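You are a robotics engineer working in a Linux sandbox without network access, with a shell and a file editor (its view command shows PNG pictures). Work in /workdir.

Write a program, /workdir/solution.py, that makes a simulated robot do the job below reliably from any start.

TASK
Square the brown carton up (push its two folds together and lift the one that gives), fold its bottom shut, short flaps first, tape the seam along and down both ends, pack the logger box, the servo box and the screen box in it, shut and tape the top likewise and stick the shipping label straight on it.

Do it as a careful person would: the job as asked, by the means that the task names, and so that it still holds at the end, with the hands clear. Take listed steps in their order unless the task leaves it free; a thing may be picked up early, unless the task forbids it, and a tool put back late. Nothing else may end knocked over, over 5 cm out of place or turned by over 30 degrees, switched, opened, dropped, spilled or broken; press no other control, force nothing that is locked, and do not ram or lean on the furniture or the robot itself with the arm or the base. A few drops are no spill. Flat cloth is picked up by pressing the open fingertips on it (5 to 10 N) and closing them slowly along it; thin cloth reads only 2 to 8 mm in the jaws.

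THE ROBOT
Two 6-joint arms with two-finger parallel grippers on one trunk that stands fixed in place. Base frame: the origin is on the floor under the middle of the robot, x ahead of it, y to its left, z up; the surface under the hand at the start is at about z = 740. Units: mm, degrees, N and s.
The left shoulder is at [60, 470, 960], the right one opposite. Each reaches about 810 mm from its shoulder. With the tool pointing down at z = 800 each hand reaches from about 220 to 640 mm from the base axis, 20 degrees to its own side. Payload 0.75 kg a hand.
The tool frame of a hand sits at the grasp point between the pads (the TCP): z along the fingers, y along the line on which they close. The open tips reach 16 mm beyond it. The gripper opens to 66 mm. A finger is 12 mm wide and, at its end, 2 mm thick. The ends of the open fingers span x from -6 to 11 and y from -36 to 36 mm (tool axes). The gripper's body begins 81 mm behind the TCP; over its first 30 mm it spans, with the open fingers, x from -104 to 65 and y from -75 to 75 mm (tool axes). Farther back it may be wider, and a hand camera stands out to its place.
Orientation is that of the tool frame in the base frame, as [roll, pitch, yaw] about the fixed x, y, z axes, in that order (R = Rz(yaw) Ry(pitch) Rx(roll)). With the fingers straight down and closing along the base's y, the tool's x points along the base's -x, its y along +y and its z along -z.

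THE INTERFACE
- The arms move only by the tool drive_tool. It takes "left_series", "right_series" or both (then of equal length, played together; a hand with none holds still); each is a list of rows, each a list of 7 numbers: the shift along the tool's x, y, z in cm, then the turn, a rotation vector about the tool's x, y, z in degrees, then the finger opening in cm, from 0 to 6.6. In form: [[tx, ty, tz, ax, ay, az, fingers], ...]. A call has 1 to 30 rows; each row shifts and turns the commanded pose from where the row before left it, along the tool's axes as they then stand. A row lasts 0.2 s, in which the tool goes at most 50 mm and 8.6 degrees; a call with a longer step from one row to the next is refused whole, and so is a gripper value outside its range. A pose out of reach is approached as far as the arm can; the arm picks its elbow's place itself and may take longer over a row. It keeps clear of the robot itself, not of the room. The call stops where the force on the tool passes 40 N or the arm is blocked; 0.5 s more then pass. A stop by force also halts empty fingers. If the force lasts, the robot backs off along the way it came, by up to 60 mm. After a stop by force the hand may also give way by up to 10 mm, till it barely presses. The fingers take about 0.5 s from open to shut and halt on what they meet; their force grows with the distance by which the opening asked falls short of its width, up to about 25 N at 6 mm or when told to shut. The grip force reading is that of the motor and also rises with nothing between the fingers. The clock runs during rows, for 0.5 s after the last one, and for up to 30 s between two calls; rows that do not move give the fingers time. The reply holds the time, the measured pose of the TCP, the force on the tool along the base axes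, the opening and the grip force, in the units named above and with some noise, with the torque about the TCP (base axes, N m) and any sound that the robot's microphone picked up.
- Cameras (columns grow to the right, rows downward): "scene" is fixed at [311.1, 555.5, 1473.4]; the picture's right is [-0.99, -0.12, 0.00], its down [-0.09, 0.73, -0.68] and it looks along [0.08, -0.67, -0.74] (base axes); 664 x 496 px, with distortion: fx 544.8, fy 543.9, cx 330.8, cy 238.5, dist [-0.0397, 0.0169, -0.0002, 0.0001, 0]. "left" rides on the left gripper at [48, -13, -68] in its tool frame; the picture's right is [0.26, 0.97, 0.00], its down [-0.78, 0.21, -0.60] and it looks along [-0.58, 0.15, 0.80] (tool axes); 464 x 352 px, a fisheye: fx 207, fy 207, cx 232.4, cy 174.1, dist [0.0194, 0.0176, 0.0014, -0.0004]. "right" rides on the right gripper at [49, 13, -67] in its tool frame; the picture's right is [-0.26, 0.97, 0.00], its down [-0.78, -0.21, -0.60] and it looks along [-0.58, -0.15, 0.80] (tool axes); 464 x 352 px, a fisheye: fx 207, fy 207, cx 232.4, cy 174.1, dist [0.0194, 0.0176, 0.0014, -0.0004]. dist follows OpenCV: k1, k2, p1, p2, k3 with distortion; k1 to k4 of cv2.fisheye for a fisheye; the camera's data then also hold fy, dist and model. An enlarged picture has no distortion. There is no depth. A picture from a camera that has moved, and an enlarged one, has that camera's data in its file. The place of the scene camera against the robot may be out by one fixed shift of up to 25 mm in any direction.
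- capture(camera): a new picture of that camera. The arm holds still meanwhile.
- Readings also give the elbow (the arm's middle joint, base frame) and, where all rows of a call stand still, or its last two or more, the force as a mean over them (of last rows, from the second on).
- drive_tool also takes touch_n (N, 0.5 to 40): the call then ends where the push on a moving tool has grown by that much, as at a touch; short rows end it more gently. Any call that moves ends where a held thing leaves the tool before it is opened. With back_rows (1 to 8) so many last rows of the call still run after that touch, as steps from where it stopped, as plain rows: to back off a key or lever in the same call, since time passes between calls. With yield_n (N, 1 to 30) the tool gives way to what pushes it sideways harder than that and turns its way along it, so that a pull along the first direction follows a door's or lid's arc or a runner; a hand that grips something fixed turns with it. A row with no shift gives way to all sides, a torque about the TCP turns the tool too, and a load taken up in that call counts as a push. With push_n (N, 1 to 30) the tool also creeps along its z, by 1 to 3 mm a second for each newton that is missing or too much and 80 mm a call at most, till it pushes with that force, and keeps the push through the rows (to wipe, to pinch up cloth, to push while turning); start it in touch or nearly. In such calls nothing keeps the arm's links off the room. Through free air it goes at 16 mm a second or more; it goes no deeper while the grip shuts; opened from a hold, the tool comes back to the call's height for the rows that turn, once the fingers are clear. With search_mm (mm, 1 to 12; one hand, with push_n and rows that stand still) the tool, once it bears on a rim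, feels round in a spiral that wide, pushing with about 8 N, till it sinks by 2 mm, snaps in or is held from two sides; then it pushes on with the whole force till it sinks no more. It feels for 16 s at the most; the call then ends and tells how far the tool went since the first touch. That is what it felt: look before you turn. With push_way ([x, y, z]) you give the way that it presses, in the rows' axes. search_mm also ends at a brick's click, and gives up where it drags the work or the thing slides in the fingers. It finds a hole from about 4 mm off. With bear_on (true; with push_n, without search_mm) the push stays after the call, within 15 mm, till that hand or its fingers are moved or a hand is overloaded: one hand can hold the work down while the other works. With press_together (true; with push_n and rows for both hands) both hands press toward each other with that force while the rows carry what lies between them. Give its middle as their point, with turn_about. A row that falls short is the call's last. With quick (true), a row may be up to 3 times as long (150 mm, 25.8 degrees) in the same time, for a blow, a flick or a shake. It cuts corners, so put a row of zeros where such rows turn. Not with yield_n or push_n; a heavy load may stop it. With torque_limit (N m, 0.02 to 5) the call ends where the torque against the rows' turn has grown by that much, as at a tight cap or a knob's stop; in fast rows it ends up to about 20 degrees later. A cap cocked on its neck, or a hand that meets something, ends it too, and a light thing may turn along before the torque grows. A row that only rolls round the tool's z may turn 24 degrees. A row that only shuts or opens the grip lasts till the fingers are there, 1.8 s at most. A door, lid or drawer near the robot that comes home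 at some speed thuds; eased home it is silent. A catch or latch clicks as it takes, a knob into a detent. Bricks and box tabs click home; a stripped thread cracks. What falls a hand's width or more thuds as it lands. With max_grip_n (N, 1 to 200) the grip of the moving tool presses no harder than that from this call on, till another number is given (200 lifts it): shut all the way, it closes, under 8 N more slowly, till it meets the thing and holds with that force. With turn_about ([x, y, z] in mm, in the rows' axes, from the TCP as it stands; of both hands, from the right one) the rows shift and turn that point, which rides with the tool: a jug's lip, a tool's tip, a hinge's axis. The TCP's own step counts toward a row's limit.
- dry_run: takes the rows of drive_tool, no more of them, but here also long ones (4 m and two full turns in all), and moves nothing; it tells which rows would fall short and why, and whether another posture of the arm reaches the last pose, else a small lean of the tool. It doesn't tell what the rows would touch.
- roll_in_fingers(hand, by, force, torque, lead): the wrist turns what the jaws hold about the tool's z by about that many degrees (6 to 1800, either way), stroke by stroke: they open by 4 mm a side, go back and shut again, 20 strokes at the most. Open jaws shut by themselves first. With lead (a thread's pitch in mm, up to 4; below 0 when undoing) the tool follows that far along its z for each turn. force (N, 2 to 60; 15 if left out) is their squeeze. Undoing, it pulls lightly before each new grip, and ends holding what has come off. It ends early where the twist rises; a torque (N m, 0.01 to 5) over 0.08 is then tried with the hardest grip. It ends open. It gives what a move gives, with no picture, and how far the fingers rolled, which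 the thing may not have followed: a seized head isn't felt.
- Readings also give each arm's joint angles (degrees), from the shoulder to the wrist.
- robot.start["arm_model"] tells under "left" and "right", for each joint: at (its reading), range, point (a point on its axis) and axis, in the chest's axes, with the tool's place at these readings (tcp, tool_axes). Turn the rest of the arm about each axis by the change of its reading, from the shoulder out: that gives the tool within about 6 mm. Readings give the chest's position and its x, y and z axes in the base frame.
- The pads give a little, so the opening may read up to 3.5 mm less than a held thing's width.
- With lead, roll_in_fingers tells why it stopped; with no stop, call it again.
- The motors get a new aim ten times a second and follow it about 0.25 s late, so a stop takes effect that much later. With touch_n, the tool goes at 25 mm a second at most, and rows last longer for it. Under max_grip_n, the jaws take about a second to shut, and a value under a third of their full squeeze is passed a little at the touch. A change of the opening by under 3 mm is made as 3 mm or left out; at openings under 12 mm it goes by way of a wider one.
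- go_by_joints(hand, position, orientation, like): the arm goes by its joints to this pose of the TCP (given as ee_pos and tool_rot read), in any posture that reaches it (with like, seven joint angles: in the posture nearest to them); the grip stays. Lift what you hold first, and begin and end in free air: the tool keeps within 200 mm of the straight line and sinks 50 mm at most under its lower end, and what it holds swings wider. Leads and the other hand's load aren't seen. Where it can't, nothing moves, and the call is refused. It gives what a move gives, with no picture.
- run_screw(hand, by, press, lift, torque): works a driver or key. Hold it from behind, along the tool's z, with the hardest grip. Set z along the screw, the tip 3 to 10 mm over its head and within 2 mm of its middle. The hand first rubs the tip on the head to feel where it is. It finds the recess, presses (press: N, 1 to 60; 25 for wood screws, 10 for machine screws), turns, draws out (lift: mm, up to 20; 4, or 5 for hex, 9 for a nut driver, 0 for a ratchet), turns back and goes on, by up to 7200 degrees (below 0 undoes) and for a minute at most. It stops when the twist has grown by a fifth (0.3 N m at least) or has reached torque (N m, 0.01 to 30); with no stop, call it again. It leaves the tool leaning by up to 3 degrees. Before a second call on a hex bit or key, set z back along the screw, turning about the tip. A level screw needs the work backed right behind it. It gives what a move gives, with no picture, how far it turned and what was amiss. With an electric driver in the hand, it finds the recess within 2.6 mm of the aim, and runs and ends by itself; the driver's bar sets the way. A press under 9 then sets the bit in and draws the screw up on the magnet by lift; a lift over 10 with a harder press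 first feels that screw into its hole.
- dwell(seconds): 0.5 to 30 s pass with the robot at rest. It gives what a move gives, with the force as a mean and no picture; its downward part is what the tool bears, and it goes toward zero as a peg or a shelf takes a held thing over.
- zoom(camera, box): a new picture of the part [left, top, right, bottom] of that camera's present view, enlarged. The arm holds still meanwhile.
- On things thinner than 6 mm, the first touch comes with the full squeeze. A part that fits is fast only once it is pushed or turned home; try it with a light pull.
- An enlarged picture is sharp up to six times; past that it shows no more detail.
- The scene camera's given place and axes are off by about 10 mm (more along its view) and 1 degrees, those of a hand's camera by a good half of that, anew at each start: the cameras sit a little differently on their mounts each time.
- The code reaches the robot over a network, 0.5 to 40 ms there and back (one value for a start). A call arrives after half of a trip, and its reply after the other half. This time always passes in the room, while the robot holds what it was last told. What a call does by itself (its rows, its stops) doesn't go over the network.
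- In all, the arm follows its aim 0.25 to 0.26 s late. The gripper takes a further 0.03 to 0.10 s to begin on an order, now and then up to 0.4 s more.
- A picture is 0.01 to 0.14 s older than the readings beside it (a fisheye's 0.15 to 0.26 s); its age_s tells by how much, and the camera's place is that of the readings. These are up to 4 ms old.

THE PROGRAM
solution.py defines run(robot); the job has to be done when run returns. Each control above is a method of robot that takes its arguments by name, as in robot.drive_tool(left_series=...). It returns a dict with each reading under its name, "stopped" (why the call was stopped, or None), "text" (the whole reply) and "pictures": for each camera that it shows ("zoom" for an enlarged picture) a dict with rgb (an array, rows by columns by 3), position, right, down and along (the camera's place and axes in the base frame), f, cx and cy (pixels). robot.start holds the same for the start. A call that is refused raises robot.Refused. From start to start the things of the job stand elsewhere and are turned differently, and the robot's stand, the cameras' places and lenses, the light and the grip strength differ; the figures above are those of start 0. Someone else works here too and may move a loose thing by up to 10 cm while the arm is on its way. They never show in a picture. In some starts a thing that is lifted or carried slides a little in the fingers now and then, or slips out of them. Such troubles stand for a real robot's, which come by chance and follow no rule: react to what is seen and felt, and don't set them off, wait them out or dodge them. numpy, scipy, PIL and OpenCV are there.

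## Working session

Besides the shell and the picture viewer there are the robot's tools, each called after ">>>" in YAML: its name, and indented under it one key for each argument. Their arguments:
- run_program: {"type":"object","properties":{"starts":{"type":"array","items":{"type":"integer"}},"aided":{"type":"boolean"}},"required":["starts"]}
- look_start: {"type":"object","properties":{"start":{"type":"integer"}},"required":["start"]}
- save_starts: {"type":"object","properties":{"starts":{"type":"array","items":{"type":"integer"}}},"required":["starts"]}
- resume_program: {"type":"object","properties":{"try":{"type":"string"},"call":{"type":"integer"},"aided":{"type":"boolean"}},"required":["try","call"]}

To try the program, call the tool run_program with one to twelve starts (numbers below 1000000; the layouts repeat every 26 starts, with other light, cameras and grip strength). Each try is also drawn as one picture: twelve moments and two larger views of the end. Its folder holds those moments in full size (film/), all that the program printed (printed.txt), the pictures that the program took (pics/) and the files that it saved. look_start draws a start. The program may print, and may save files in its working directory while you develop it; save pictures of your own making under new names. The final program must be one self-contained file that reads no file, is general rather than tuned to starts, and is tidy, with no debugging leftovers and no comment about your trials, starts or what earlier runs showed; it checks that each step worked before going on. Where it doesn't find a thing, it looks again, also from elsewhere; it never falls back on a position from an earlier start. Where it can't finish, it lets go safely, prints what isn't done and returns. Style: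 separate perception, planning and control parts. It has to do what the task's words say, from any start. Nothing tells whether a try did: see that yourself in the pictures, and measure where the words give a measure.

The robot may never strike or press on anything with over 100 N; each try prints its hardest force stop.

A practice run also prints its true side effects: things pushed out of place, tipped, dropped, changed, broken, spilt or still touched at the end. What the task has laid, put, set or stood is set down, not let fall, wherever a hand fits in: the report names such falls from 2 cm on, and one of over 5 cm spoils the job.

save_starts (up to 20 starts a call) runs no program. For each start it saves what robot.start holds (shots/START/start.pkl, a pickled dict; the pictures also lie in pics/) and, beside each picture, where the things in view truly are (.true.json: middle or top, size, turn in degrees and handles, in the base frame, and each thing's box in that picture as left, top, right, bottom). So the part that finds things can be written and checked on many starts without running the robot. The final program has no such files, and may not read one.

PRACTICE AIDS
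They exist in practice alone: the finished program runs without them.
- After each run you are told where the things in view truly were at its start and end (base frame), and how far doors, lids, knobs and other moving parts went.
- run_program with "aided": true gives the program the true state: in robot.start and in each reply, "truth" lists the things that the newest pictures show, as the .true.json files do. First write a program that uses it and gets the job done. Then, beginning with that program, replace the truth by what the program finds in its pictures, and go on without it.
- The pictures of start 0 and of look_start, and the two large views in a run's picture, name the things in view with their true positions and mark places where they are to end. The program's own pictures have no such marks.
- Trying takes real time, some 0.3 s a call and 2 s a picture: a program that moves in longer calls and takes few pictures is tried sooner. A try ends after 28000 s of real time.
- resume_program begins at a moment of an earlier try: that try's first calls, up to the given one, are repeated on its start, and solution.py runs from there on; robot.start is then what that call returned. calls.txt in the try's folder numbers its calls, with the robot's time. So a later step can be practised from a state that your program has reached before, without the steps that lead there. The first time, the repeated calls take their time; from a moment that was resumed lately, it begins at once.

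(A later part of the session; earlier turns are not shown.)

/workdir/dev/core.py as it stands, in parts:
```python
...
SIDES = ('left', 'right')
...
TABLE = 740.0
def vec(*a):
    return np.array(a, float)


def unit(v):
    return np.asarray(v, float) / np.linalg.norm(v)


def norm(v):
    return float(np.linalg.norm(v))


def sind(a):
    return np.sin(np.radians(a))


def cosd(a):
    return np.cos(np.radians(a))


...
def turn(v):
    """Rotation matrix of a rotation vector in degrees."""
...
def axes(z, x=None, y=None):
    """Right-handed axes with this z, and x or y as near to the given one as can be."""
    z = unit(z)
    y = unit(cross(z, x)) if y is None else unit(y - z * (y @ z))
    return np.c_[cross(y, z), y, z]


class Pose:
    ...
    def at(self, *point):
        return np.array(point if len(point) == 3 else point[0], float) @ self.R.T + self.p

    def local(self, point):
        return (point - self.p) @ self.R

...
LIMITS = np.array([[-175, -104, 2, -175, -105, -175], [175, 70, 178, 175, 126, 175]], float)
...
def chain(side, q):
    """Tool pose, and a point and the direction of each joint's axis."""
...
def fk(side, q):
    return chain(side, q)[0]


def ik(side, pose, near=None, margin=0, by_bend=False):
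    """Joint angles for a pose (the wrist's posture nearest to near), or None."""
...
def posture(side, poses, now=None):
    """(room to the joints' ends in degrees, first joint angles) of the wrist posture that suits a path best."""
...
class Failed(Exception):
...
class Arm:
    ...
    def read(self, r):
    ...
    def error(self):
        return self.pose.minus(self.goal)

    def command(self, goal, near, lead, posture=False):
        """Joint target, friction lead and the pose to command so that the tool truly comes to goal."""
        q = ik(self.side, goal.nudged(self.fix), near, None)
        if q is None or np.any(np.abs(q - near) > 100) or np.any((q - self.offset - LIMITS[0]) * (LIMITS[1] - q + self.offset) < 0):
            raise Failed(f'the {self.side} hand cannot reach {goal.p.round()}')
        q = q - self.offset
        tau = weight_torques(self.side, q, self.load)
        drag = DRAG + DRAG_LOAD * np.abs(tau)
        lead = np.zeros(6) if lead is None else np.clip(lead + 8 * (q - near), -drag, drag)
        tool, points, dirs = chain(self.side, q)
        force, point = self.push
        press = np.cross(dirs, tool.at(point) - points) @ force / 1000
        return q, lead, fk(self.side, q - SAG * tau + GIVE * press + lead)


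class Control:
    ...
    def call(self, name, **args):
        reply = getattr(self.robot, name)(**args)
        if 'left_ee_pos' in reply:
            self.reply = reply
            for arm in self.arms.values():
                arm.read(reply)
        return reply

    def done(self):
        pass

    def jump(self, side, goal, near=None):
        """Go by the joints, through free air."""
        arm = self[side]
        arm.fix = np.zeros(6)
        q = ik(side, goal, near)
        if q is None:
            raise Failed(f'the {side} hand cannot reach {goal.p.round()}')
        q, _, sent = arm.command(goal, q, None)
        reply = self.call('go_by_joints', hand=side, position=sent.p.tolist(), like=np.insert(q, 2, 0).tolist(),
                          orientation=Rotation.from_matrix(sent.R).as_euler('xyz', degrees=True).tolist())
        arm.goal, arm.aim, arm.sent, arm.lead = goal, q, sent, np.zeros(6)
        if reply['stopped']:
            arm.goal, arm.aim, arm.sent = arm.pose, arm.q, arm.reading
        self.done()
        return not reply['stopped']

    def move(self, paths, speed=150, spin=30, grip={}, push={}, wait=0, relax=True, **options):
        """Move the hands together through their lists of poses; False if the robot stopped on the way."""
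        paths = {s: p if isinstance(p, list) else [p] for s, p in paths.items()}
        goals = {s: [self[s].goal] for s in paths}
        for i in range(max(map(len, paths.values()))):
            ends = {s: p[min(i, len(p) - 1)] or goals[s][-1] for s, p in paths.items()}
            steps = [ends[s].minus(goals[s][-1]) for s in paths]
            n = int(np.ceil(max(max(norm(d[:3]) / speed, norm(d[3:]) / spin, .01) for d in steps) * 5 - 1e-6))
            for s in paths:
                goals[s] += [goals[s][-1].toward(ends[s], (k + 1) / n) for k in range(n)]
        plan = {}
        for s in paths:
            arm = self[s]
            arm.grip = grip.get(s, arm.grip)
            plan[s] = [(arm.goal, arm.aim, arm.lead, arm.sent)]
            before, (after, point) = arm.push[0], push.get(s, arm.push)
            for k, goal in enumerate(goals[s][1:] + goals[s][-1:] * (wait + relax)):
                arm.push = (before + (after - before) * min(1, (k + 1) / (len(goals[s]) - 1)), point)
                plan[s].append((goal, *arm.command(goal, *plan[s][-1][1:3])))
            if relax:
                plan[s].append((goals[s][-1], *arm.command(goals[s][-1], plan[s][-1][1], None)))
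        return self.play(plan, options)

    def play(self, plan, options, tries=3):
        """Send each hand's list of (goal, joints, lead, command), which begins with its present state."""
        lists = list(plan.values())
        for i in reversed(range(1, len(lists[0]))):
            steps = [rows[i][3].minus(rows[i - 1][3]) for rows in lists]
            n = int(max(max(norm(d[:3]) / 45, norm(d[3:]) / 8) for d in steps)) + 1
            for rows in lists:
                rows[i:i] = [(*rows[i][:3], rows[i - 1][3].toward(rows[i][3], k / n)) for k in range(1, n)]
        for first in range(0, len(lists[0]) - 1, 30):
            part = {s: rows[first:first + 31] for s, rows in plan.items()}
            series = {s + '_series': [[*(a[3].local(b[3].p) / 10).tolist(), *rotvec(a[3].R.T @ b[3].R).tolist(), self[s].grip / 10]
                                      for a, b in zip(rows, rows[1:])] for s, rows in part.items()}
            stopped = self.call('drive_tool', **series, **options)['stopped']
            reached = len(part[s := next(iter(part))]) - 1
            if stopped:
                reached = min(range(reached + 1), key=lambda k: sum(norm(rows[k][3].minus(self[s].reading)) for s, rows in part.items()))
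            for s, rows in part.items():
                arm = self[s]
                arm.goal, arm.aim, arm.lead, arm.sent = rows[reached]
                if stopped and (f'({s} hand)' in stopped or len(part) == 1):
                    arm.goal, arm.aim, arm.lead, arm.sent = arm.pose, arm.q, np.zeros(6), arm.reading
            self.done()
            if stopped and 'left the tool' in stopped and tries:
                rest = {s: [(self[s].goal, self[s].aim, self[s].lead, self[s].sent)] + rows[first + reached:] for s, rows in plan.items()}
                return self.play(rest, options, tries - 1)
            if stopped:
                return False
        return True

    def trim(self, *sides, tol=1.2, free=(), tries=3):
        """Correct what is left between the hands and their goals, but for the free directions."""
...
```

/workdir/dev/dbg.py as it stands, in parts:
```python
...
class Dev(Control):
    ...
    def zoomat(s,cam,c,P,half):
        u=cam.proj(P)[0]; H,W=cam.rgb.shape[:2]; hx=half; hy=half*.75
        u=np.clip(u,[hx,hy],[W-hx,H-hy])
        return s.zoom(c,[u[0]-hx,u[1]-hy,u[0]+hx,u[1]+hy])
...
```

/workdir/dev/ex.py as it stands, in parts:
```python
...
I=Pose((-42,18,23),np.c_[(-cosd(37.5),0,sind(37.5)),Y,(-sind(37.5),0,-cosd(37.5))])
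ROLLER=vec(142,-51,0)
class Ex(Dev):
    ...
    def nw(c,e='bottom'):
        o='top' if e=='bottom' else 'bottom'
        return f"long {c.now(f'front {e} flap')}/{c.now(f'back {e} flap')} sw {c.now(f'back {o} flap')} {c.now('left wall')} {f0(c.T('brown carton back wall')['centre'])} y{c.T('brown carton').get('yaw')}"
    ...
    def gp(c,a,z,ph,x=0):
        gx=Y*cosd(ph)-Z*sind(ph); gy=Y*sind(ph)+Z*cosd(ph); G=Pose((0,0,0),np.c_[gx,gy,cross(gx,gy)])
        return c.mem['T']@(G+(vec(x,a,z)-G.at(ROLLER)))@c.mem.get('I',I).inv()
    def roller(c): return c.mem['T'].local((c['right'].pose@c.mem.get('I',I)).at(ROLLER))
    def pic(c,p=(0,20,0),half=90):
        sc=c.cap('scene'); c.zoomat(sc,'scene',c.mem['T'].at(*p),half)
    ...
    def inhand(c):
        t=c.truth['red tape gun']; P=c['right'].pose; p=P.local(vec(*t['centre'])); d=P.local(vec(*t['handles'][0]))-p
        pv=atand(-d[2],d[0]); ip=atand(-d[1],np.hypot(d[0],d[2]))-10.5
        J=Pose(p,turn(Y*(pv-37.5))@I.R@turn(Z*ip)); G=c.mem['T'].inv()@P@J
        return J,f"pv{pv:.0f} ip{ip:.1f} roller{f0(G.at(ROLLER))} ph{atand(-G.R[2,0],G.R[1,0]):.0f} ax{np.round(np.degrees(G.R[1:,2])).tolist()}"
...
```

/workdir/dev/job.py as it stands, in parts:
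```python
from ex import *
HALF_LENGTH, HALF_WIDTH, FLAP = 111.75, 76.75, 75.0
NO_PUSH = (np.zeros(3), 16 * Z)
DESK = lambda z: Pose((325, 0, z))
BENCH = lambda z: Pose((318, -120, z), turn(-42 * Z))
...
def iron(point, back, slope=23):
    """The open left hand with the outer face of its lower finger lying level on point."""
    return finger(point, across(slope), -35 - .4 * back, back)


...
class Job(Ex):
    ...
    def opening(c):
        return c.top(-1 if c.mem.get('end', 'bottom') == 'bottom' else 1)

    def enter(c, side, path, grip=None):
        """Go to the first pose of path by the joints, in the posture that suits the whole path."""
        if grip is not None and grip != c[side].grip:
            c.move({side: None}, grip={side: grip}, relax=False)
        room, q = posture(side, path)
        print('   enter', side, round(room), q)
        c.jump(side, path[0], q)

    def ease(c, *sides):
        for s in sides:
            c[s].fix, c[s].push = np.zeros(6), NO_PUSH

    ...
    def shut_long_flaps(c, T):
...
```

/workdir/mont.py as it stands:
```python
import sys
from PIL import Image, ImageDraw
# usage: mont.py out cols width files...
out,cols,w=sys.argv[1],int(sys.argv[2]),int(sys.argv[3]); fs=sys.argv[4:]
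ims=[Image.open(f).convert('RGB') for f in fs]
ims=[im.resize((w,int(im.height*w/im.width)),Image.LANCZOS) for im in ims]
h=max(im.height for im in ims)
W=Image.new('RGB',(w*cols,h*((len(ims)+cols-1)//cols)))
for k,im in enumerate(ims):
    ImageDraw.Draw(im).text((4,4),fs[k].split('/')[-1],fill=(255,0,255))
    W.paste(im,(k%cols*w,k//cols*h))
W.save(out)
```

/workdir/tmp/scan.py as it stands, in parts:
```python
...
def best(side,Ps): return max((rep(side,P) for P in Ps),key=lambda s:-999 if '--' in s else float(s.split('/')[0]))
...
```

View /workdir/tmp/m.png

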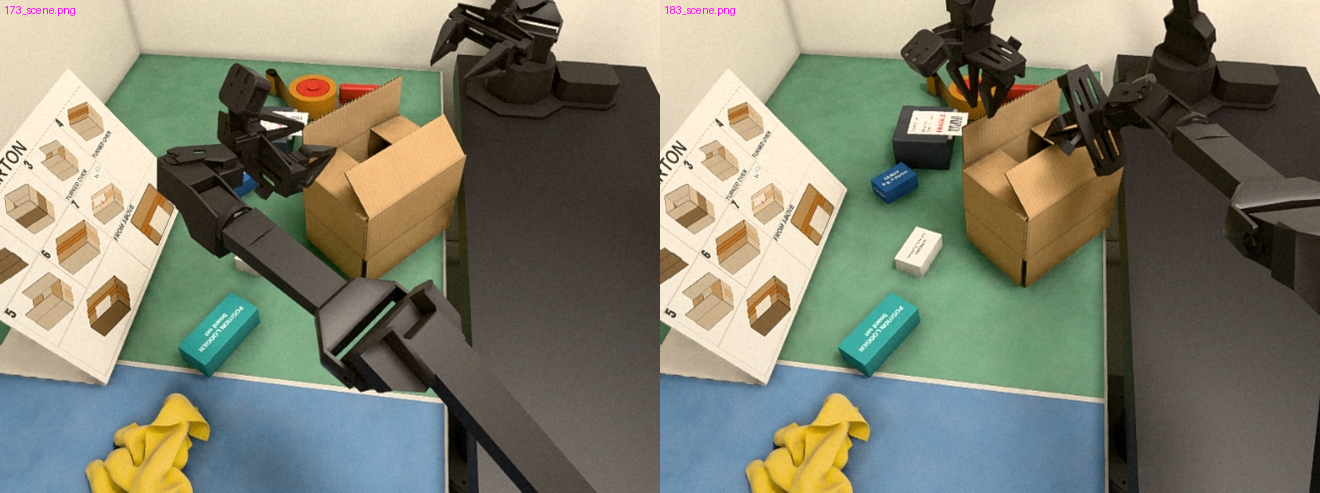

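```bash
cd /workdir && cat > dev/plan.py <<'E'
from core import *

HAND_BALLS = np.array([(0, 30, 0, 18), (0, -30, 0, 18), (0, 0, 0, 18), (0, 32, -45, 32), (0, -32, -45, 32), (0, 55, -90, 28), (0, -55, -90, 28),
                       (0, 0, -90, 35), (-88, 0, -122, 40), (-45, 0, -125, 30), (45, 0, -88, 32), (0, 0, -150, 42), (0, 0, -200, 45)], float)


def balls(side, q, held=()):
    """Balls (x, y, z, radius) that cover the hand, what it holds and the arm."""
    tool, points, _ = chain(side, q)
    S, elbow, wrist = points[1:4]
    hand = np.vstack([HAND_BALLS, *held])
    arm = [(*(wrist + (elbow - wrist) * t), 42) for t in (.2, .4, .6, .8, 1)] + [(*(elbow + (S - elbow) * t), 48) for t in (.2, .4)]
    return np.vstack([np.c_[tool.at(hand[:, :3]), hand[:, 3]], arm])


def depth(points, block):
    """Distance of points from a block (pose, half size); below zero inside it."""
    d = np.abs(block[0].local(points)) - block[1]
    return np.linalg.norm(np.maximum(d, 0), axis=1) + np.minimum(d.max(1), 0)


def clearance(mine, blocks, other=None):
    gaps = [(depth(mine[:, :3], b) - mine[:, 3]).min() for b in blocks]
    if other is not None:
        gaps.append((np.linalg.norm(mine[:, None, :3] - other[:, :3], axis=2) - mine[:, 3:] - other[:, 3]).min())
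    return min(gaps)


def route(side, start, end, blocks, other, held=(), margin=30):
    """Joint angles to pass through from start to end, clear of the blocks and of the other arm's balls."""
    room = lambda q: clearance(balls(side, q, held), blocks, other)
    weights = vec(3, 2.5, 2, 1, 1, .6)
    far = lambda a, b: norm((a - b) * weights)
    tight = [(q, room(q) - 2) for q in (start, end)]

    def free(a, b):
        shares = np.linspace(0, 1, int(far(a, b) / 12) + 3)[1:-1]
        for t in sorted(shares, key=lambda t: abs(t - .5) % .25):
            q = a + (b - a) * t
            if room(q) < min(margin, *(least + far(q, at) / 3 for at, least in tight)):
                return False
        return True

    if free(start, end):
        return [end]
    rng, found = np.random.default_rng(0), []
    for n in range(1500):
        shares = np.sort(rng.uniform(-.1, 1.1, 1 + (n > 300)))
        vias = [np.clip(start + (end - start) * t + rng.normal(size=6) * min(45, 15 + n / 10), LIMITS[0] + 8, LIMITS[1] - 8) for t in shares]
        path = [start, *vias, end]
        length = sum(far(a, b) for a, b in zip(path, path[1:]))
        if all(length < f[0] for f in found) and all(room(q) > margin for q in vias) and all(free(a, b) for a, b in zip(path, path[1:])):
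            found.append((length, path[1:]))
        if found and n > 120:
            return found[-1][1]
    raise Failed(f'there is no free way for the {side} arm')


def hops(side, start, end):
    """A straight way of the joints, split till the tool keeps near a straight line in each part."""
    a, b = fk(side, start).p, fk(side, end).p
    between = [(fk(side, start + (end - start) * t).p, a + (b - a) * t) for t in (.25, .5, .75)]
    if all(norm(p - line) < 110 and p[2] > min(a[2], b[2]) - 25 for p, line in between) and np.abs(end - start).max() < 150:
        return [end]
    middle = (start + end) / 2
    return hops(side, start, middle) + hops(side, middle, end)


ROOM = [(Pose((500, 0, TABLE - 100)), vec(1000, 1500, 100)), (Pose((-140, 0, 733)), vec(300, 700, 100)),
        (Pose((1040, 0, 900)), vec(300, 1500, 250))]
E
python3 - <<'E'
s=open('dev/core.py').read()
a=s.index("    def jump(self"); b=s.index("    def move(self")
s=s[:a]+'''    def jump(self, side, goal, near=None):
        """Go by the joints, through free air."""
        arm = self[side]
        arm.fix = np.zeros(6)
        q = ik(side, goal, near)
        if q is None:
            raise Failed(f'the {side} hand cannot reach {goal.p.round()}')
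        q, _, sent = arm.command(goal, q, None)
        reply = self.call('go_by_joints', hand=side, position=sent.p.tolist(), like=np.insert(q, 2, 0).tolist(),
                          orientation=Rotation.from_matrix(sent.R).as_euler('xyz', degrees=True).tolist())
        arm.goal, arm.aim, arm.sent, arm.lead = goal, q, sent, np.zeros(6)
        for s in SIDES:
            if reply['stopped'] and (s == side or f'({s} hand)' in reply['stopped']):
                self[s].settle()
        self.done()
        return not reply['stopped']

'''+s[b:]
s=s.replace('''                    arm.goal, arm.aim, arm.lead, arm.sent = arm.pose, arm.q, np.zeros(6), arm.reading
            self.done()''','''                    arm.settle()
            self.done()''')
s=s.replace('''    def command(self, goal''','''    def settle(self):
        """After a stop the robot's command is where the arm stands."""
        self.goal, self.aim, self.lead, self.sent = self.pose, self.q, np.zeros(6), self.reading

    def command(self, goal''')
open('dev/core.py','w').write(s)
s=open('dev/job.py').read()
s=s.replace("from ex import *\n","from ex import *\nfrom plan import *\nimport time\n")
a=s.index("    def enter("); b=s.index("    def ease(")
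s=s[:a]+'''    def blocks(c):
        out = list(ROOM)
        for n, t in c.truth.items():
            if n in ('label feeder', 'red tape gun') or n.endswith(' box'):
                if not (n == 'red tape gun' and c.mem.get('held')): out.append((Pose(t['centre'], turn(Z * t.get('yaw', 0))), vec(*t['size']) / 2))
        T = c.mem.get('T')
        if T is not None: out.append((T - Z * 60, vec(85, 118, 135)))
        out.append((Pose((0, c.mem.setdefault('wall', c.T('red tape gun')['centre'][1] - 160) - 300, 1000)), vec(1500, 300, 1000)))
        return out

    def travel(c, side, end):
        other = SIDES[side == 'left']; t = time.time()
        q = c[side].q + c[side].offset
        R = route(side, q, end, c.blocks(), balls(other, c[other].q + c[other].offset), c.mem.get('held', ()) if side == 'right' else ())
        n = 0
        for via in R:
            for q in hops(side, q, via):
                n += 1
                if not c.jump(side, fk(side, q), q): raise Failed('blocked')
        print('   travel', side, len(R), n, 'hops', end)

    def enter(c, side, path, grip=None):
        """Go to the first pose of path by the joints, in the posture that suits the whole path."""
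        if grip is not None and grip != c[side].grip:
            c.move({side: None}, grip={side: grip}, relax=False)
        room, q = posture(side, path)
        print('   room', round(room), end='')
        c.travel(side, q)

'''+s[b:]
open('dev/job.py','w').write(s)
E
grep -n capture runs/071_start0/calls.txt | tail -6
cat > solution.py <<'E'
import sys; sys.path.insert(0,'/workdir/dev')
from job import *
def run(robot):
    c=Job(robot,0)
    T=c.opening(); c.shut_long_flaps(T); c.opening()
E
```

```text
93:93 112.9 s capture
129:129 174.2 s capture
146:146 198.3 s capture
155:155 212.4 s capture
176:176 232.5 s capture
179:179 235.9 s capture
```

>>> resume_program:
  try: "071_start0"
  call: 145
  aided: true

```text
start 0: the program ran to its end; ended at 241 s after 37 calls; force stops 0; side effects: parcel back bottom is still touched; parcel front bottom is still touched; picture: runs/072_start0/film.png
truly, at the start (base frame, mm): brown carton middle [324.0, -44.0, 742.0], turned -94.0 degrees; logger box middle [542.0, 143.0, 760.0], turned -27.0 degrees; brown carton inside top [284.0, -41.0, 818.0], turned -94.0 degrees; servo box middle [605.0, -196.0, 757.0], turned 141.0 degrees; screen box middle [520.0, -31.0, 755.0], turned 75.0 degrees; shipping label middle [539.0, -321.0, 815.0], turned -87.0 degrees; brown carton back top flap middle [396.0, -200.0, 751.0], turned to 0.0 degrees (shut 90.0, open 0.0); brown carton back wall middle [312.0, -194.0, 751.0], turned to 178.0 degrees (shut 90.0, open 0.0); brown carton back bottom flap middle [229.0, -187.0, 751.0], turned to 0.0 degrees (shut 90.0, open 0.0); brown carton front top flap middle [407.0, -51.0, 742.0], turned to 0.0 degrees (shut 90.0, open 0.0); label feeder middle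 [565.0, -320.0, 777.0], turned -87.0 degrees; brown carton left top flap middle [406.0, -15.0, 748.0], turned to 0.0 degrees (shut 90.0, open 0.0); brown carton left wall middle [327.0, -9.0, 748.0], turned to 2.0 degrees (shut 90.0, open 0.0); brown carton front bottom flap middle [240.0, -38.0, 742.0], turned to 0.0 degrees (shut 90.0, open 0.0); brown carton left bottom flap middle [247.0, -3.0, 748.0], turned to 0.0 degrees (shut 90.0, open 0.0); red tape gun middle [458.0, -501.0, 769.0], turned 3.0 degrees
truly, at the end (base frame, mm): brown carton middle [270.0, -73.0, 861.0], turned -136.0 degrees; logger box middle [542.0, 143.0, 760.0], turned -27.0 degrees; brown carton inside top [323.0, -129.0, 901.0], turned -136.0 degrees; servo box middle [605.0, -196.0, 757.0], turned 141.0 degrees; screen box middle [520.0, -31.0, 755.0], turned 75.0 degrees; shipping label middle [539.0, -321.0, 815.0], turned -87.0 degrees; brown carton back bottom flap middle [354.0, -152.0, 907.0], turned to 90.0 degrees (shut 90.0, open 0.0); brown carton right bottom flap middle [271.0, -176.0, 903.0], turned to 89.7 degrees (shut 90.0, open 0.0); brown carton front bottom flap middle [297.0, -101.0, 907.0], turned to 89.8 degrees (shut 90.0, open 0.0); brown carton back wall middle [381.0, -180.0, 861.0], turned to 87.6 degrees (shut 90.0, open 0.0); brown carton right wall middle [245.0, -204.0, 861.0], turned to 92.4 degrees (shut 90.0, open 0.0); brown carton left bottom flap middle [380.0, -77.0, 903.0], turned to 89.7 degrees (shut 90.0, open 0.0); brown carton left wall middle [406.0, -49.0, 861.0], turned to 92.4 degrees (shut 90.0, open 0.0); brown carton back top flap middle [380.0, -179.0, 778.0], turned to 1.5 degrees (shut 90.0, open 0.0); brown carton right top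 flap middle [245.0, -204.0, 782.0], turned to -0.0 degrees (shut 90.0, open 0.0); brown carton front top flap middle [271.0, -74.0, 778.0], turned to 2.3 degrees (shut 90.0, open 0.0)
truly, parts that move: brown carton back top flap turns from 90 (shut) to 0 (open) degrees: 0 at the start, 0 to 2.8 on the way, 1.5 at the end; brown carton back wall turns from 90 (shut) to 0 (open) degrees: 178 at the start, 87.5 to 178 on the way, 87.6 at the end; brown carton back bottom flap turns from 90 (shut) to 0 (open) degrees: 0 at the start, -0.7 to 90.3 on the way, 90 at the end; brown carton front top flap turns from 90 (shut) to 0 (open) degrees: 0 at the start, -3.7 to 6.1 on the way, 2.3 at the end; brown carton left top flap turns from 90 (shut) to 0 (open) degrees: 0 at the start, 0 to 0 on the way, 0 at the end; brown carton left wall turns from 90 (shut) to 0 (open) degrees: 2 at the start, 2 to 92.5 on the way, 92.4 at the end; brown carton front bottom flap turns from 90 (shut) to 0 (open) degrees: 0 at the start, 0 to 90.3 on the way, 89.8 at the end; brown carton left bottom flap turns from 90 (shut) to 0 (open) degrees: 0 at the start, 0 to 92.8 on the way, 89.7 at the end
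resumed; match 0.25 call 152
     box [326 -126 861] u[-0.73, -0.69, 0.0] v[0.0, -0.0, -1.0] th92 bot(f,r,b,l) 49 89 -1 85 top 1 -0 - 0 res 0.8
   room 24   travel left 1 2 hops [ 79.4  23.3  68.7 -33.8  48.2 -43.5]
   room 14   travel right 2 2 hops [ 43.   34.7  34.    0.  111.3  -0.4]
[164] 45 sh 85/89 long 48.6/-0.7 sw 1.4 92.4 [381 -179 861] y-137.0 l:F[-2 14 0] e[2 -0 -1] x[-1 0 0]
[165] 60 sh 86/89 long 57.7/-0.7 sw 2.7 92.4 [382 -181 861] y-137.0 l:F[-3 14 3] e[1 -0 3] x[-2 0 -1]
[166] 75 sh 88/89 long 73.4/-0.7 sw 2.8 92.4 [382 -181 861] y-137.0 l:F[-3 13 5] e[1 -1 2] x[-3 1 -3]
[167] 90 sh 89/90 long 86.2/-0.7 sw 1.4 92.4 [381 -180 861] y-136.0 l:F[0 -3 8] e[-0 0 4] x[-2 1 -5]
[168] pinned sh 90/90 long 90.3/-0.7 sw 1.2 92.4 [381 -179 861] y-136.0 l:F[2 -5 14] e[-0 0 -0] x[-2 1 -5] r:F[-3 -1 -2] e[1 0 0] x[1 -1 1]
[170] 0 sh 90/90 long 90.3/-0.7 sw 1.3 92.4 [381 -179 861] y-136.0 r:F[-10 -9 -5] e[1 -0 4] x[0 -0 -2]
[171] 10 sh 90/90 long 90.3/1.6 sw 1.3 92.4 [381 -179 861] y-136.0 r:F[-0 -4 -1] e[6 -5 1] x[-4 3 -2]
[172] 20 sh 90/90 long 90.3/6.7 sw 1.2 92.4 [381 -179 861] y-136.0 r:F[9 5 6] e[9 -8 0] x[-10 8 -2]
[173] 30 sh 90/90 long 90.3/15.2 sw 1.2 92.4 [381 -179 861] y-136.0 r:F[1 -9 6] e[10 -9 1] x[-18 15 -3]
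[174] 40 sh 90/90 long 90.3/35.7 sw 1.1 92.4 [380 -179 861] y-136.0 r:F[8 -1 8] e[4 -3 -1] x[-21 16 -2]
[175] 50 sh 90/90 long 90.3/47.0 sw 1.0 92.4 [380 -179 861] y-136.0 r:F[9 -1 7] e[4 -2 -0] x[-23 18 -2]
[176] 60 sh 90/90 long 90.3/60.3 sw 1.0 92.4 [380 -179 861] y-136.0 r:F[8 -2 8] e[1 -0 -0] x[-24 18 -2]
[177] 70 sh 90/90 long 90.3/73.2 sw 1.0 92.4 [380 -179 861] y-136.0 r:F[5 -1 8] e[-5 5 -0] x[-21 15 -2]
[178] 80 sh 90/90 long 90.3/81.7 sw 1.0 92.4 [380 -179 861] y-136.0 r:F[6 -1 8] e[-5 5 1] x[-17 11 -2]
[179] 90 sh 90/90 long 90.3/89.9 sw 1.0 92.4 [380 -179 861] y-136.0 r:F[6 3 13] e[-5 4 2] x[-14 8 -4]
[180] both sh 90/90 long 90.3/90.1 sw 1.0 92.4 [380 -179 861] y-136.0 l:F[-1 -1 13] e[-0 1 -1] x[-2 1 -5] r:F[-1 -5 17] e[-5 4 2] x[-14 8 -4]
[185] hold sh 90/90 long 90.3/90.3 sw 1.1 92.4 [380 -179 861] y-136.0 l:F[-1 3 15] e[1 1 -1] x[0 -0 -1] r:F[0 -3 17] e[-5 4 2] x[-14 8 -4]
[188] left only sh 90/90 long 89.8/90.0 sw 1.5 92.4 [381 -180 861] y-136.0 l:F[-1 4 15] e[1 0 -0] x[0 -0 -1] r:F[-5 -4 -4] e[-0 -2 -0] x[0 0 0]
     box [325 -126 861] u[-0.72, -0.69, 0.0] v[-0.0, 0.0, -1.0] th92 bot(f,r,b,l) 90 90 90 90 top 2 -0 2 - res 0.9
```

```bash
cd /workdir
cat >> dev/job.py <<'E'

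    def take_gun(c):
        R = c['right']; t = c.T('red tape gun'); G = c.mem['G'] = Pose(t['centre'], turn(Z * t['yaw']))
        grasp = G @ Pose((-42, -17, -4), axes(-Z, y=Y))
        c.move(dict(right=None), grip=dict(right=44), relax=False)
        c.travel('right', ik('right', grasp + Z * 110, vec(0, 0, 0, 0, 90, 0)))
        c.move(dict(right=grasp + Z * 45)); c.trim('right')
        c.move(dict(right=grasp), speed=50); c.trim('right')
        c.move(dict(right=None), grip=dict(right=0), wait=4)
        R.load = (.33, I.at(25, -5, 0)); c.mem['grasp'] = grasp
        c.move(dict(right=grasp + Z * 150), speed=50); c.cap('scene'); c.gun()

    def tape(c, T):
        L, R = c['left'], c['right']
        hold = lambda x, a, lift=0: T @ iron(vec(x, a, 2 + lift), 0, 24.7)
        def st(t): print(f'[{c.n}]', t, c.nw(c.mem.get('end', 'bottom')), f1(c.roller()), f0(R.force), f0(L.force), f0(R.error[3:]))
        def roll(a, z, pitch, facing, force=12, speed=60):
            push = (-T.R @ vec(0, cosd(facing), sind(facing)) * force, I.at(ROLLER))
            c.move(dict(right=c.gp(a, z, pitch)), push=dict(right=push), speed=speed, relax=False); st((round(a), round(z)))
            R.fix[:3] -= .6 * T.R[:, 0] * c.roller()[0]
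        P = [R.goal + Z * 110, c.gp(60, 140, 20, 110), c.gp(140, 70, 40, 50), c.gp(145, 20, 72), c.gp(142, -55, 81)]
        print(posture('right', P, R.q))
        c.move(dict(right=P), speed=120); c.trim('right'); c.cap('scene'); print(c.inhand()[1])
        roll(125, -55, 81, 0, speed=20); c.pic((0, 113, 0), 70); print(c.inhand()[1])
        roll(125, -8, 81, 0)
        for n in (30, 60, 90): roll(108 + 17 * cosd(n), -3 + 16.3 * sind(n), 81 - n / 9, n, speed=30)
        roll(45, 13.3, 66, 90)
        c.ease('left'); L.goal = L.pose
        c.move(dict(left=L.goal + Z * 25), speed=50); c.move(dict(left=hold(-60, -40, 30)), speed=100)
        roll(-35, 13.3, 50, 90)
        c.move(dict(left=[hold(-60, 70, 30), hold(25, 70, 20)]), speed=120); c.trim('left')
        c.move(dict(left=hold(25, 70)), push=dict(left=(-12 * Z, vec(0, -43, 0))), speed=30, relax=False)
        roll(-95, 13.3, 42, 90); c.pic((0, 0, 0), 90); print(c.inhand()[1])
        level, a = c.roller()[2], -108
        while c.roller()[2] > level - 9 and a > -150:
            roll(a, 13.3, 40, 90, 10); a -= 4
        a = c.roller()[1]
        roll(a - 2, -10, 40, 150, 4, 30); roll(-125, -14, 40, 180, 12, 30); roll(-125, -60, 40, 180)
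        c.pic((0, -60, 0), 90); print(c.inhand()[1])
        for pitch in (46, 52, 58, 64): roll(-125, -60, pitch, 180, 10)
        c.pic((0, -60, 0), 90); print(c.inhand()[1])
E
cat > solution.py <<'E'
import sys; sys.path.insert(0,'/workdir/dev')
from job import *
def run(robot):
    c=Job(robot,0)
    T=c.opening(); c.take_gun(); c.tape(T)
E
tail -1 runs/072_start0/calls.txt
```

```text
182 240.5 s capture
```

>>> resume_program:
  try: "072_start0"
  call: 181
  aided: true

```text
start 0: the program ran to its end; ended at 307 s after 56 calls; force stops 0; side effects: parcel back bottom is still touched; parcel gun is still touched; parcel front bottom is still touched; picture: runs/073_start0/film.png
truly, at the start (base frame, mm): brown carton middle [324.0, -44.0, 742.0], turned -94.0 degrees; logger box middle [542.0, 143.0, 760.0], turned -27.0 degrees; brown carton inside top [284.0, -41.0, 818.0], turned -94.0 degrees; servo box middle [605.0, -196.0, 757.0], turned 141.0 degrees; screen box middle [520.0, -31.0, 755.0], turned 75.0 degrees; shipping label middle [539.0, -321.0, 815.0], turned -87.0 degrees; brown carton back top flap middle [396.0, -200.0, 751.0], turned to 0.0 degrees (shut 90.0, open 0.0); brown carton back wall middle [312.0, -194.0, 751.0], turned to 178.0 degrees (shut 90.0, open 0.0); brown carton back bottom flap middle [229.0, -187.0, 751.0], turned to 0.0 degrees (shut 90.0, open 0.0); brown carton front top flap middle [407.0, -51.0, 742.0], turned to 0.0 degrees (shut 90.0, open 0.0); label feeder middle [565.0, -320.0, 777.0], turned -87.0 degrees; brown carton left top flap middle [406.0, -15.0, 748.0], turned to 0.0 degrees (shut 90.0, open 0.0); brown carton left wall middle [327.0, -9.0, 748.0], turned to 2.0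 degrees (shut 90.0, open 0.0); brown carton front bottom flap middle [240.0, -38.0, 742.0], turned to 0.0 degrees (shut 90.0, open 0.0); brown carton left bottom flap middle [247.0, -3.0, 748.0], turned to 0.0 degrees (shut 90.0, open 0.0); red tape gun middle [458.0, -501.0, 769.0], turned 3.0 degrees
truly, at the end (base frame, mm): brown carton middle [275.0, -73.0, 861.0], turned -136.0 degrees; logger box middle [542.0, 143.0, 760.0], turned -27.0 degrees; servo box middle [605.0, -196.0, 757.0], turned 141.0 degrees; screen box middle [520.0, -31.0, 755.0], turned 75.0 degrees; shipping label middle [539.0, -321.0, 815.0], turned -87.0 degrees; brown carton left bottom flap middle [384.0, -76.0, 903.0], turned to 89.7 degrees (shut 90.0, open 0.0); red tape gun middle [225.0, -229.0, 1003.0], turned 39.0 degrees; brown carton back bottom flap middle [359.0, -152.0, 907.0], turned to 90.0 degrees (shut 90.0, open 0.0); brown carton left wall middle [411.0, -49.0, 861.0], turned to 92.4 degrees (shut 90.0, open 0.0); brown carton front bottom flap middle [301.0, -100.0, 907.0], turned to 89.9 degrees (shut 90.0, open 0.0); brown carton back wall middle [385.0, -179.0, 861.0], turned to 87.6 degrees (shut 90.0, open 0.0); brown carton right bottom flap middle [276.0, -176.0, 903.0], turned to 89.7 degrees (shut 90.0, open 0.0); brown carton left top flap middle [411.0, -49.0, 781.0], turned to 0.0 degrees (shut 90.0, open 0.0); brown carton right wall middle [249.0, -203.0, 861.0], turned to 92.4 degrees (shut 90.0, open 0.0); brown carton front top flap middle [275.0, -73.0, 778.0], turned to 0.3 degrees (shut 90.0, open 0.0); brown carton right top flap middle [249.0, -203.0, 782.0], turned to -0.0 degrees (shut 90.0, open 0.0)
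truly, parts that move: brown carton back top flap turns from 90 (shut) to 0 (open) degrees: 0 at the start, 0 to 3 on the way, 2.9 at the end; brown carton back wall turns from 90 (shut) to 0 (open) degrees: 178 at the start, 87.5 to 178 on the way, 87.6 at the end; brown carton back bottom flap turns from 90 (shut) to 0 (open) degrees: 0 at the start, -0.7 to 90.3 on the way, 90 at the end; brown carton front top flap turns from 90 (shut) to 0 (open) degrees: 0 at the start, 0 to 3.8 on the way, 0.3 at the end; brown carton left top flap turns from 90 (shut) to 0 (open) degrees: 0 at the start, 0 to 0 on the way, 0 at the end; brown carton left wall turns from 90 (shut) to 0 (open) degrees: 2 at the start, 2 to 92.4 on the way, 92.4 at the end; brown carton front bottom flap turns from 90 (shut) to 0 (open) degrees: 0 at the start, 0 to 90.3 on the way, 89.9 at the end; brown carton left bottom flap turns from 90 (shut) to 0 (open) degrees: 0 at the start, 0 to 90 on the way, 89.7 at the end
1.7 -44.6 -0.8] [10 4 2] [-1 -3 -2] [-2 3 -1]
[218] >> heard: rip
[221] (-95, 13) long 89.9/90.0 sw 2.7 92.4 [382 -181 861] y-136.0 [-3.8 -106.4 -1.5] [7 3 1] [-2 6 16] [-2 3 -1]
pv40 ip6.9 roller[-11 -84 13] ph39 ax[1.0, -3.0]
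[224] (-108, 13) long 89.9/90.0 sw 2.8 92.4 [382 -181 861] y-136.0 [-2.3 -118.3 1.1] [7 3 0] [-2 5 15] [-1 3 -0]
[225] (-112, 13) long 89.9/90.0 sw 2.8 92.4 [382 -181 861] y-136.0 [-1.2 -122.6 1.1] [7 3 1] [-2 6 16] [-1 3 -0]
[226] (-116, 13) long 89.9/90.0 sw 2.8 92.4 [382 -181 861] y-136.0 [-0.1 -126.2 1.1] [8 2 1] [-2 3 15] [-1 3 -0]
[227] (-120, 13) long 89.9/90.0 sw 2.8 92.4 [382 -181 861] y-136.0 [0.1 -129.9 1.3] [8 3 1] [-1 3 14] [-1 3 -0]
[228] >> heard: snap, rip
[228] (-124, 13) long 89.9/90.0 sw 2.8 92.4 [382 -181 861] y-136.0 [-0.3 -139.5 -4.8] [8 3 -2] [-2 4 14] [-2 5 -1]
[229] (-128, 13) long 89.9/90.0 sw 2.8 92.4 [382 -181 861] y-136.0 [0.2 -143.2 -5.2] [7 2 -2] [-1 3 14] [-2 5 -1]
[230] (-132, 13) long 89.9/90.0 sw 2.8 92.4 [382 -181 861] y-136.0 [-0.3 -147.2 -4.5] [7 3 -1] [-2 4 15] [-2 5 -1]
[231] (-136, 13) long 89.9/90.0 sw 2.9 92.4 [382 -181 861] y-136.0 [-0.3 -152.0 -5.1] [7 3 -2] [-2 4 15] [-2 5 -1]
[232] (-140, 13) long 89.9/90.0 sw 2.9 92.4 [382 -181 861] y-136.0 [0.1 -156.8 -5.2] [7 1 -0] [-1 4 15] [-2 5 -1]
[233] (-144, 13) long 89.9/90.0 sw 2.9 92.4 [382 -181 861] y-136.0 [0.4 -159.9 -4.8] [7 3 -1] [-2 2 14] [-2 5 -1]
[234] (-148, 13) long 89.9/90.0 sw 2.9 92.4 [382 -181 861] y-136.0 [-0.1 -164.2 -4.1] [7 0 -0] [-2 3 14] [-2 5 -1]
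[235] (-166, -10) long 89.9/90.0 sw 2.9 92.4 [382 -181 861] y-136.0 [2.3 -166.2 -11.0] [6 2 -0] [-2 2 14] [0 1 -0]
[236] >> heard: rip
[236] (-125, -14) long 89.9/90.0 sw 3.0 92.4 [384 -181 862] y-136.0 [0.4 -127.4 -18.1] [-13 -9 -8] [-2 4 16] [-0 2 -1]
[237] >> heard: rip
[237] (-125, -60) long 89.9/90.0 sw 2.9 92.4 [383 -181 862] y-136.0 [-0.6 -128.0 -63.0] [-5 -8 2] [-1 3 14] [-0 3 -1]
pv35 ip-0.3 roller[11 -127 -65] ph42 ax[-3.0, -0.0]
[240] >> heard: snap
[240] (-125, -60) long 89.9/90.0 sw 2.9 92.4 [383 -181 862] y-136.0 [-1.2 -128.5 -62.9] [-14 -10 -4] [-2 5 14] [0 2 -1]
[241] (-125, -60) long 89.9/90.0 sw 3.0 92.4 [384 -180 862] y-136.0 [-3.2 -131.0 -60.9] [-19 -19 2] [-2 5 14] [0 2 0]
[242] (-125, -60) long 89.9/90.0 sw 2.9 92.4 [385 -179 861] y-136.0 [-1.2 -117.1 -52.2] [-14 -10 1] [-1 3 13] [2 -1 1]
[243] (-125, -60) long 89.9/90.0 sw 2.9 92.4 [385 -179 861] y-136.0 [-5.2 -115.4 -48.4] [-18 -12 7] [-0 3 14] [3 -0 1]
pv33 ip-11.3 roller[10 -151 -54] ph73 ax[-1.0, 2.0]
```

```bash
cd /workdir && cut -c1-200 runs/073_start0/printed.txt | head -28; python3 mont.py tmp/m.png 2 660 runs/073_start0/pics/*zoom.png
```

```text
resumed; match 0.03 call 189
     box [325 -126 861] u[-0.72, -0.69, 0.0] v[-0.0, 0.0, -1.0] th92 bot(f,r,b,l) 90 90 90 90 top 2 -0 2 - res 0.9
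   travel right 1 1 hops [ -8.   10.4 114.1   0.   55.6 -11. ]
     gun  c[459 -499 888] y4.0 t38 in hand: c[-43 19 24] h[31 1 -33]
(np.float64(12.429240162242658), array([ -8. ,   0.5,  96.2,  -0. ,  83.3, -11. ]))
pv38 ip0.8 roller[-2 143 -65] ph81 ax[-0.0, -0.0]
[207] (125, -55) long 89.4/90.0 sw 1.8 92.4 [381 -180 861] y-136.0 [-3.1 116.4 -60.4] [26 21 -2] [1 -0 14] [-1 2 -1]
pv38 ip2.6 roller[-5 127 -61] ph81 ax[-1.0, -1.0]
[210] >> heard: rip
[210] (125, -8) long 89.5/90.0 sw 1.7 92.4 [381 -180 861] y-136.0 [-2.4 114.7 -15.5] [-18 -12 -12] [0 1 14] [-2 2 -0]
[211] >> heard: rip
[211] (123, 5) long 89.5/90.0 sw 1.7 92.4 [381 -180 861] y-136.0 [2.5 112.3 -9.6] [29 21 2] [0 1 14] [-2 2 -1]
[212] (116, 11) long 89.5/90.0 sw 1.7 92.4 [381 -180 861] y-136.0 [4.8 110.6 -7.4] [27 18 1] [0 0 15] [-2 2 -0]
[213] (108, 13) long 89.5/90.0 sw 1.7 92.4 [381 -180 861] y-136.0 [5.5 110.6 -5.9] [22 16 1] [1 1 14] [-1 -0 1]
[214] >> heard: rip
[214] (45, 13) long 89.9/90.0 sw 1.7 92.4 [381 -180 861] y-136.0 [-0.8 42.2 5.1] [12 7 2] [-0 1 14] [-1 1 -0]
[217] >> heard: rip, rip
[217] (-35, 13) long 89.9/90.0 sw 1.1 92.4 [380 -179 861] y-136.0 [-1.7 -44.6 -0.8] [10 4 2] [-1 -3 -2] [-2 3 -1]
[218] >> heard: rip
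[221] (-95, 13) long 89.9/90.0 sw 2.7 92.4 [382 -181 861] y-136.0 [-3.8 -106.4 -1.5] [7 3 1] [-2 6 16] [-2 3 -1]
pv40 ip6.9 roller[-11 -84 13] ph39 ax[1.0, -3.0]
[224] (-108, 13) long 89.9/90.0 sw 2.8 92.4 [382 -181 861] y-136.0 [-2.3 -118.3 1.1] [7 3 0] [-2 5 15] [-1 3 -0]
[225] (-112, 13) long 89.9/90.0 sw 2.8 92.4 [382 -181 861] y-136.0 [-1.2 -122.6 1.1] [7 3 1] [-2 6 16] [-1 3 -0]
[226] (-116, 13) long 89.9/90.0 sw 2.8 92.4 [382 -181 861] y-136.0 [-0.1 -126.2 1.1] [8 2 1] [-2 3 15] [-1 3 -0]
[227] (-120, 13) long 89.9/90.0 sw 2.8 92.4 [382 -181 861] y-136.0 [0.1 -129.9 1.3] [8 3 1] [-1 3 14] [-1 3 -0]
[228] >> heard: snap, rip
[228] (-124, 13) long 89.9/90.0 sw 2.8 92.4 [382 -181 861] y-136.0 [-0.3 -139.5 -4.8] [8 3 -2] [-2 4 14] [-2 5 -1]
[229] (-128, 13) long 89.9/90.0 sw 2.8 92.4 [382 -181 861] y-136.0 [0.2 -143.2 -5.2] [7 2 -2] [-1 3 14] [-2 5 -1]
```

View /workdir/tmp/m.png

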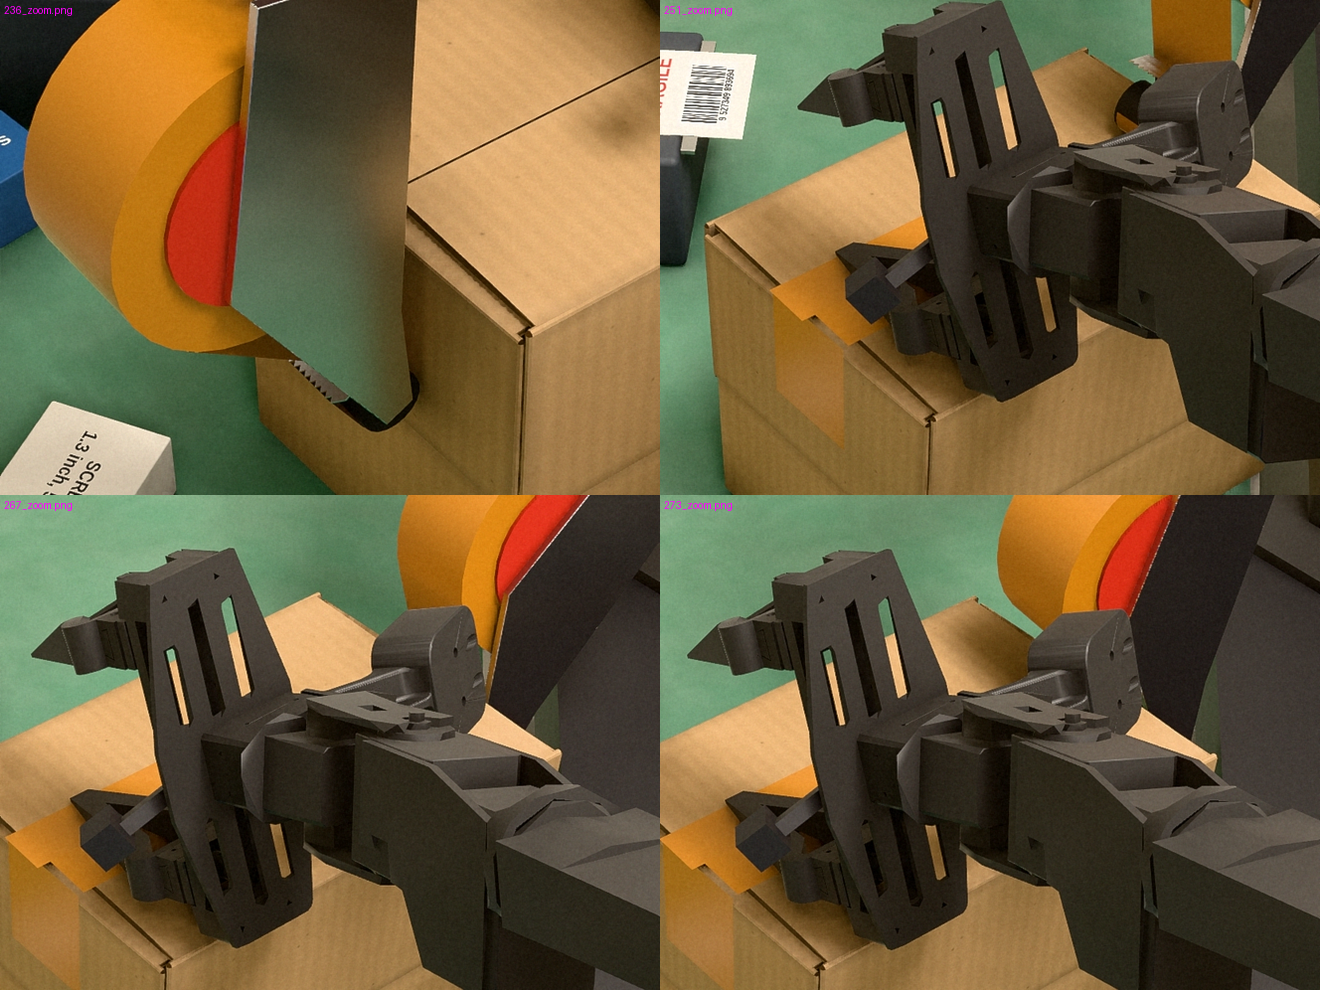

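```bash
cd /workdir && tail -1 runs/073_start0/calls.txt; grep -n "capture\|zoom" runs/073_start0/calls.txt | tail -12 | tr '\n' ';'
cat >> dev/job.py <<'E'

    def peek(c, T, views=((0, -170, 170, 0, -70, -20), (0, 20, 230, 0, 0, 0))):
        for v in views:
            eye, at = T.at(v[:3]), T.at(v[3:]); best = []
            for h in ('left',):
                cz = unit(vec(-.58, .15 * SIGN[h], .8)); M = Pose((48, -13 * SIGN[h], -68), axes(cz, x=vec(.26 * SIGN[h], .97, 0)))
                for r in range(0, 360, 20):
                    P = Pose(eye, axes(at - eye, x=X + .3 * Y) @ turn(Z * r)) @ M.inv(); best.append((*posture(h, [P]), h))
            m, q, h = max(best, key=lambda b: b[0])
            if m < 0: print('no view', v); continue
            c.travel(h, q); cam = c.cap(h); c.zoomat(cam, h, at, 130)
E
cat > solution.py <<'E'
import sys; sys.path.insert(0,'/workdir/dev')
from job import *
def run(robot):
    c=Job(robot,0); T=c.mem['T']; R=c['right']; L=c['left']
    c.ease('right'); R.goal=R.pose
    c.move(dict(right=[R.goal-T.R[:,1]*50,R.goal-T.R[:,1]*50+Z*120]),speed=50); c.cap('scene'); print(c.inhand()[1])
    c.ease('left'); c.move(dict(left=[L.goal+Z*30,L.goal+Z*120+Y*200])); c.pic((0,0,0),90); print(c.nw())
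    c.peek(T,((-90,-60,150,0,-70,0),))
E
```

```text
237 306.9 s zoom
180:180 237.2 s zoom;182:182 240.6 s capture;192:192 256.5 s capture;198:198 268.2 s capture;200:200 269.8 s capture;201:201 269.8 s zoom;214:214 290.4 s capture;215:215 290.4 s zoom;230:230 303.1 s capture;231:231 303.2 s zoom;236:236 306.9 s capture;237:237 306.9 s zoom;
```

>>> resume_program:
  try: "073_start0"
  call: 235
  aided: true

```text
start 0: the program ran to its end; ended at 318 s after 9 calls; force stops 0; side effects: parcel gun is still touched; picture: runs/074_start0/film.png
truly, at the start (base frame, mm): brown carton middle [324.0, -44.0, 742.0], turned -94.0 degrees; logger box middle [542.0, 143.0, 760.0], turned -27.0 degrees; brown carton inside top [284.0, -41.0, 818.0], turned -94.0 degrees; servo box middle [605.0, -196.0, 757.0], turned 141.0 degrees; screen box middle [520.0, -31.0, 755.0], turned 75.0 degrees; shipping label middle [539.0, -321.0, 815.0], turned -87.0 degrees; brown carton back top flap middle [396.0, -200.0, 751.0], turned to 0.0 degrees (shut 90.0, open 0.0); brown carton back wall middle [312.0, -194.0, 751.0], turned to 178.0 degrees (shut 90.0, open 0.0); brown carton back bottom flap middle [229.0, -187.0, 751.0], turned to 0.0 degrees (shut 90.0, open 0.0); brown carton front top flap middle [407.0, -51.0, 742.0], turned to 0.0 degrees (shut 90.0, open 0.0); label feeder middle [565.0, -320.0, 777.0], turned -87.0 degrees; brown carton left top flap middle [406.0, -15.0, 748.0], turned to 0.0 degrees (shut 90.0, open 0.0); brown carton left wall middle [327.0, -9.0, 748.0], turned to 2.0 degrees (shut 90.0, open 0.0); brown carton front bottom flap middle [240.0, -38.0, 742.0], turned to 0.0 degrees (shut 90.0, open 0.0); brown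 carton left bottom flap middle [247.0, -3.0, 748.0], turned to 0.0 degrees (shut 90.0, open 0.0); red tape gun middle [458.0, -501.0, 769.0], turned 3.0 degrees
truly, at the end (base frame, mm): brown carton middle [273.0, -71.0, 861.0], turned -136.0 degrees; logger box middle [542.0, 143.0, 760.0], turned -27.0 degrees; brown carton inside top [326.0, -126.0, 901.0], turned -136.0 degrees; servo box middle [605.0, -196.0, 757.0], turned 141.0 degrees; screen box middle [520.0, -31.0, 755.0], turned 75.0 degrees; shipping label middle [539.0, -321.0, 815.0], turned -87.0 degrees; red tape gun middle [191.0, -263.0, 1122.0], turned 45.0 degrees; brown carton right bottom flap middle [274.0, -174.0, 903.0], turned to 89.7 degrees (shut 90.0, open 0.0); brown carton front bottom flap middle [299.0, -98.0, 907.0], turned to 89.9 degrees (shut 90.0, open 0.0); brown carton back bottom flap middle [357.0, -150.0, 907.0], turned to 90.0 degrees (shut 90.0, open 0.0); brown carton right wall middle [248.0, -202.0, 861.0], turned to 92.4 degrees (shut 90.0, open 0.0); brown carton left bottom flap middle [383.0, -74.0, 903.0], turned to 89.7 degrees (shut 90.0, open 0.0); brown carton back wall middle [384.0, -177.0, 861.0], turned to 87.6 degrees (shut 90.0, open 0.0); brown carton right top flap middle [247.0, -201.0, 782.0], turned to -0.0 degrees (shut 90.0, open 0.0); brown carton front top flap middle [274.0, -72.0, 778.0], turned to 2.1 degrees (shut 90.0, open 0.0); brown carton left wall middle [409.0, -47.0, 861.0], turned to 92.4 degrees (shut 90.0, open 0.0)
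truly, parts that move: brown carton back top flap turns from 90 (shut) to 0 (open) degrees: 0 at the start, 0 to 0 on the way, 0 at the end; brown carton back wall turns from 90 (shut) to 0 (open) degrees: 178 at the start, 87.6 to 178 on the way, 87.6 at the end; brown carton back bottom flap turns from 90 (shut) to 0 (open) degrees: 0 at the start, 0 to 90 on the way, 90 at the end; brown carton front top flap turns from 90 (shut) to 0 (open) degrees: 0 at the start, 0 to 2.6 on the way, 2.1 at the end; brown carton left top flap turns from 90 (shut) to 0 (open) degrees: 0 at the start, 0 to 0 on the way, 0 at the end; brown carton left wall turns from 90 (shut) to 0 (open) degrees: 2 at the start, 2 to 92.4 on the way, 92.4 at the end; brown carton front bottom flap turns from 90 (shut) to 0 (open) degrees: 0 at the start, 0 to 89.9 on the way, 89.9 at the end; brown carton left bottom flap turns from 90 (shut) to 0 (open) degrees: 0 at the start, 0 to 89.7 on the way, 89.7 at the end
resumed; match 0.02 call 245
pv35 ip-8.4 roller[6 -196 65] ph72 ax[-1.0, 0.0]
long 89.9/90.0 sw 2.9 92.4 [384 -177 861] y-136.0
   travel left 2 2 hops [71.4 26.3 89.2 80.5  5.1 61.6]
```

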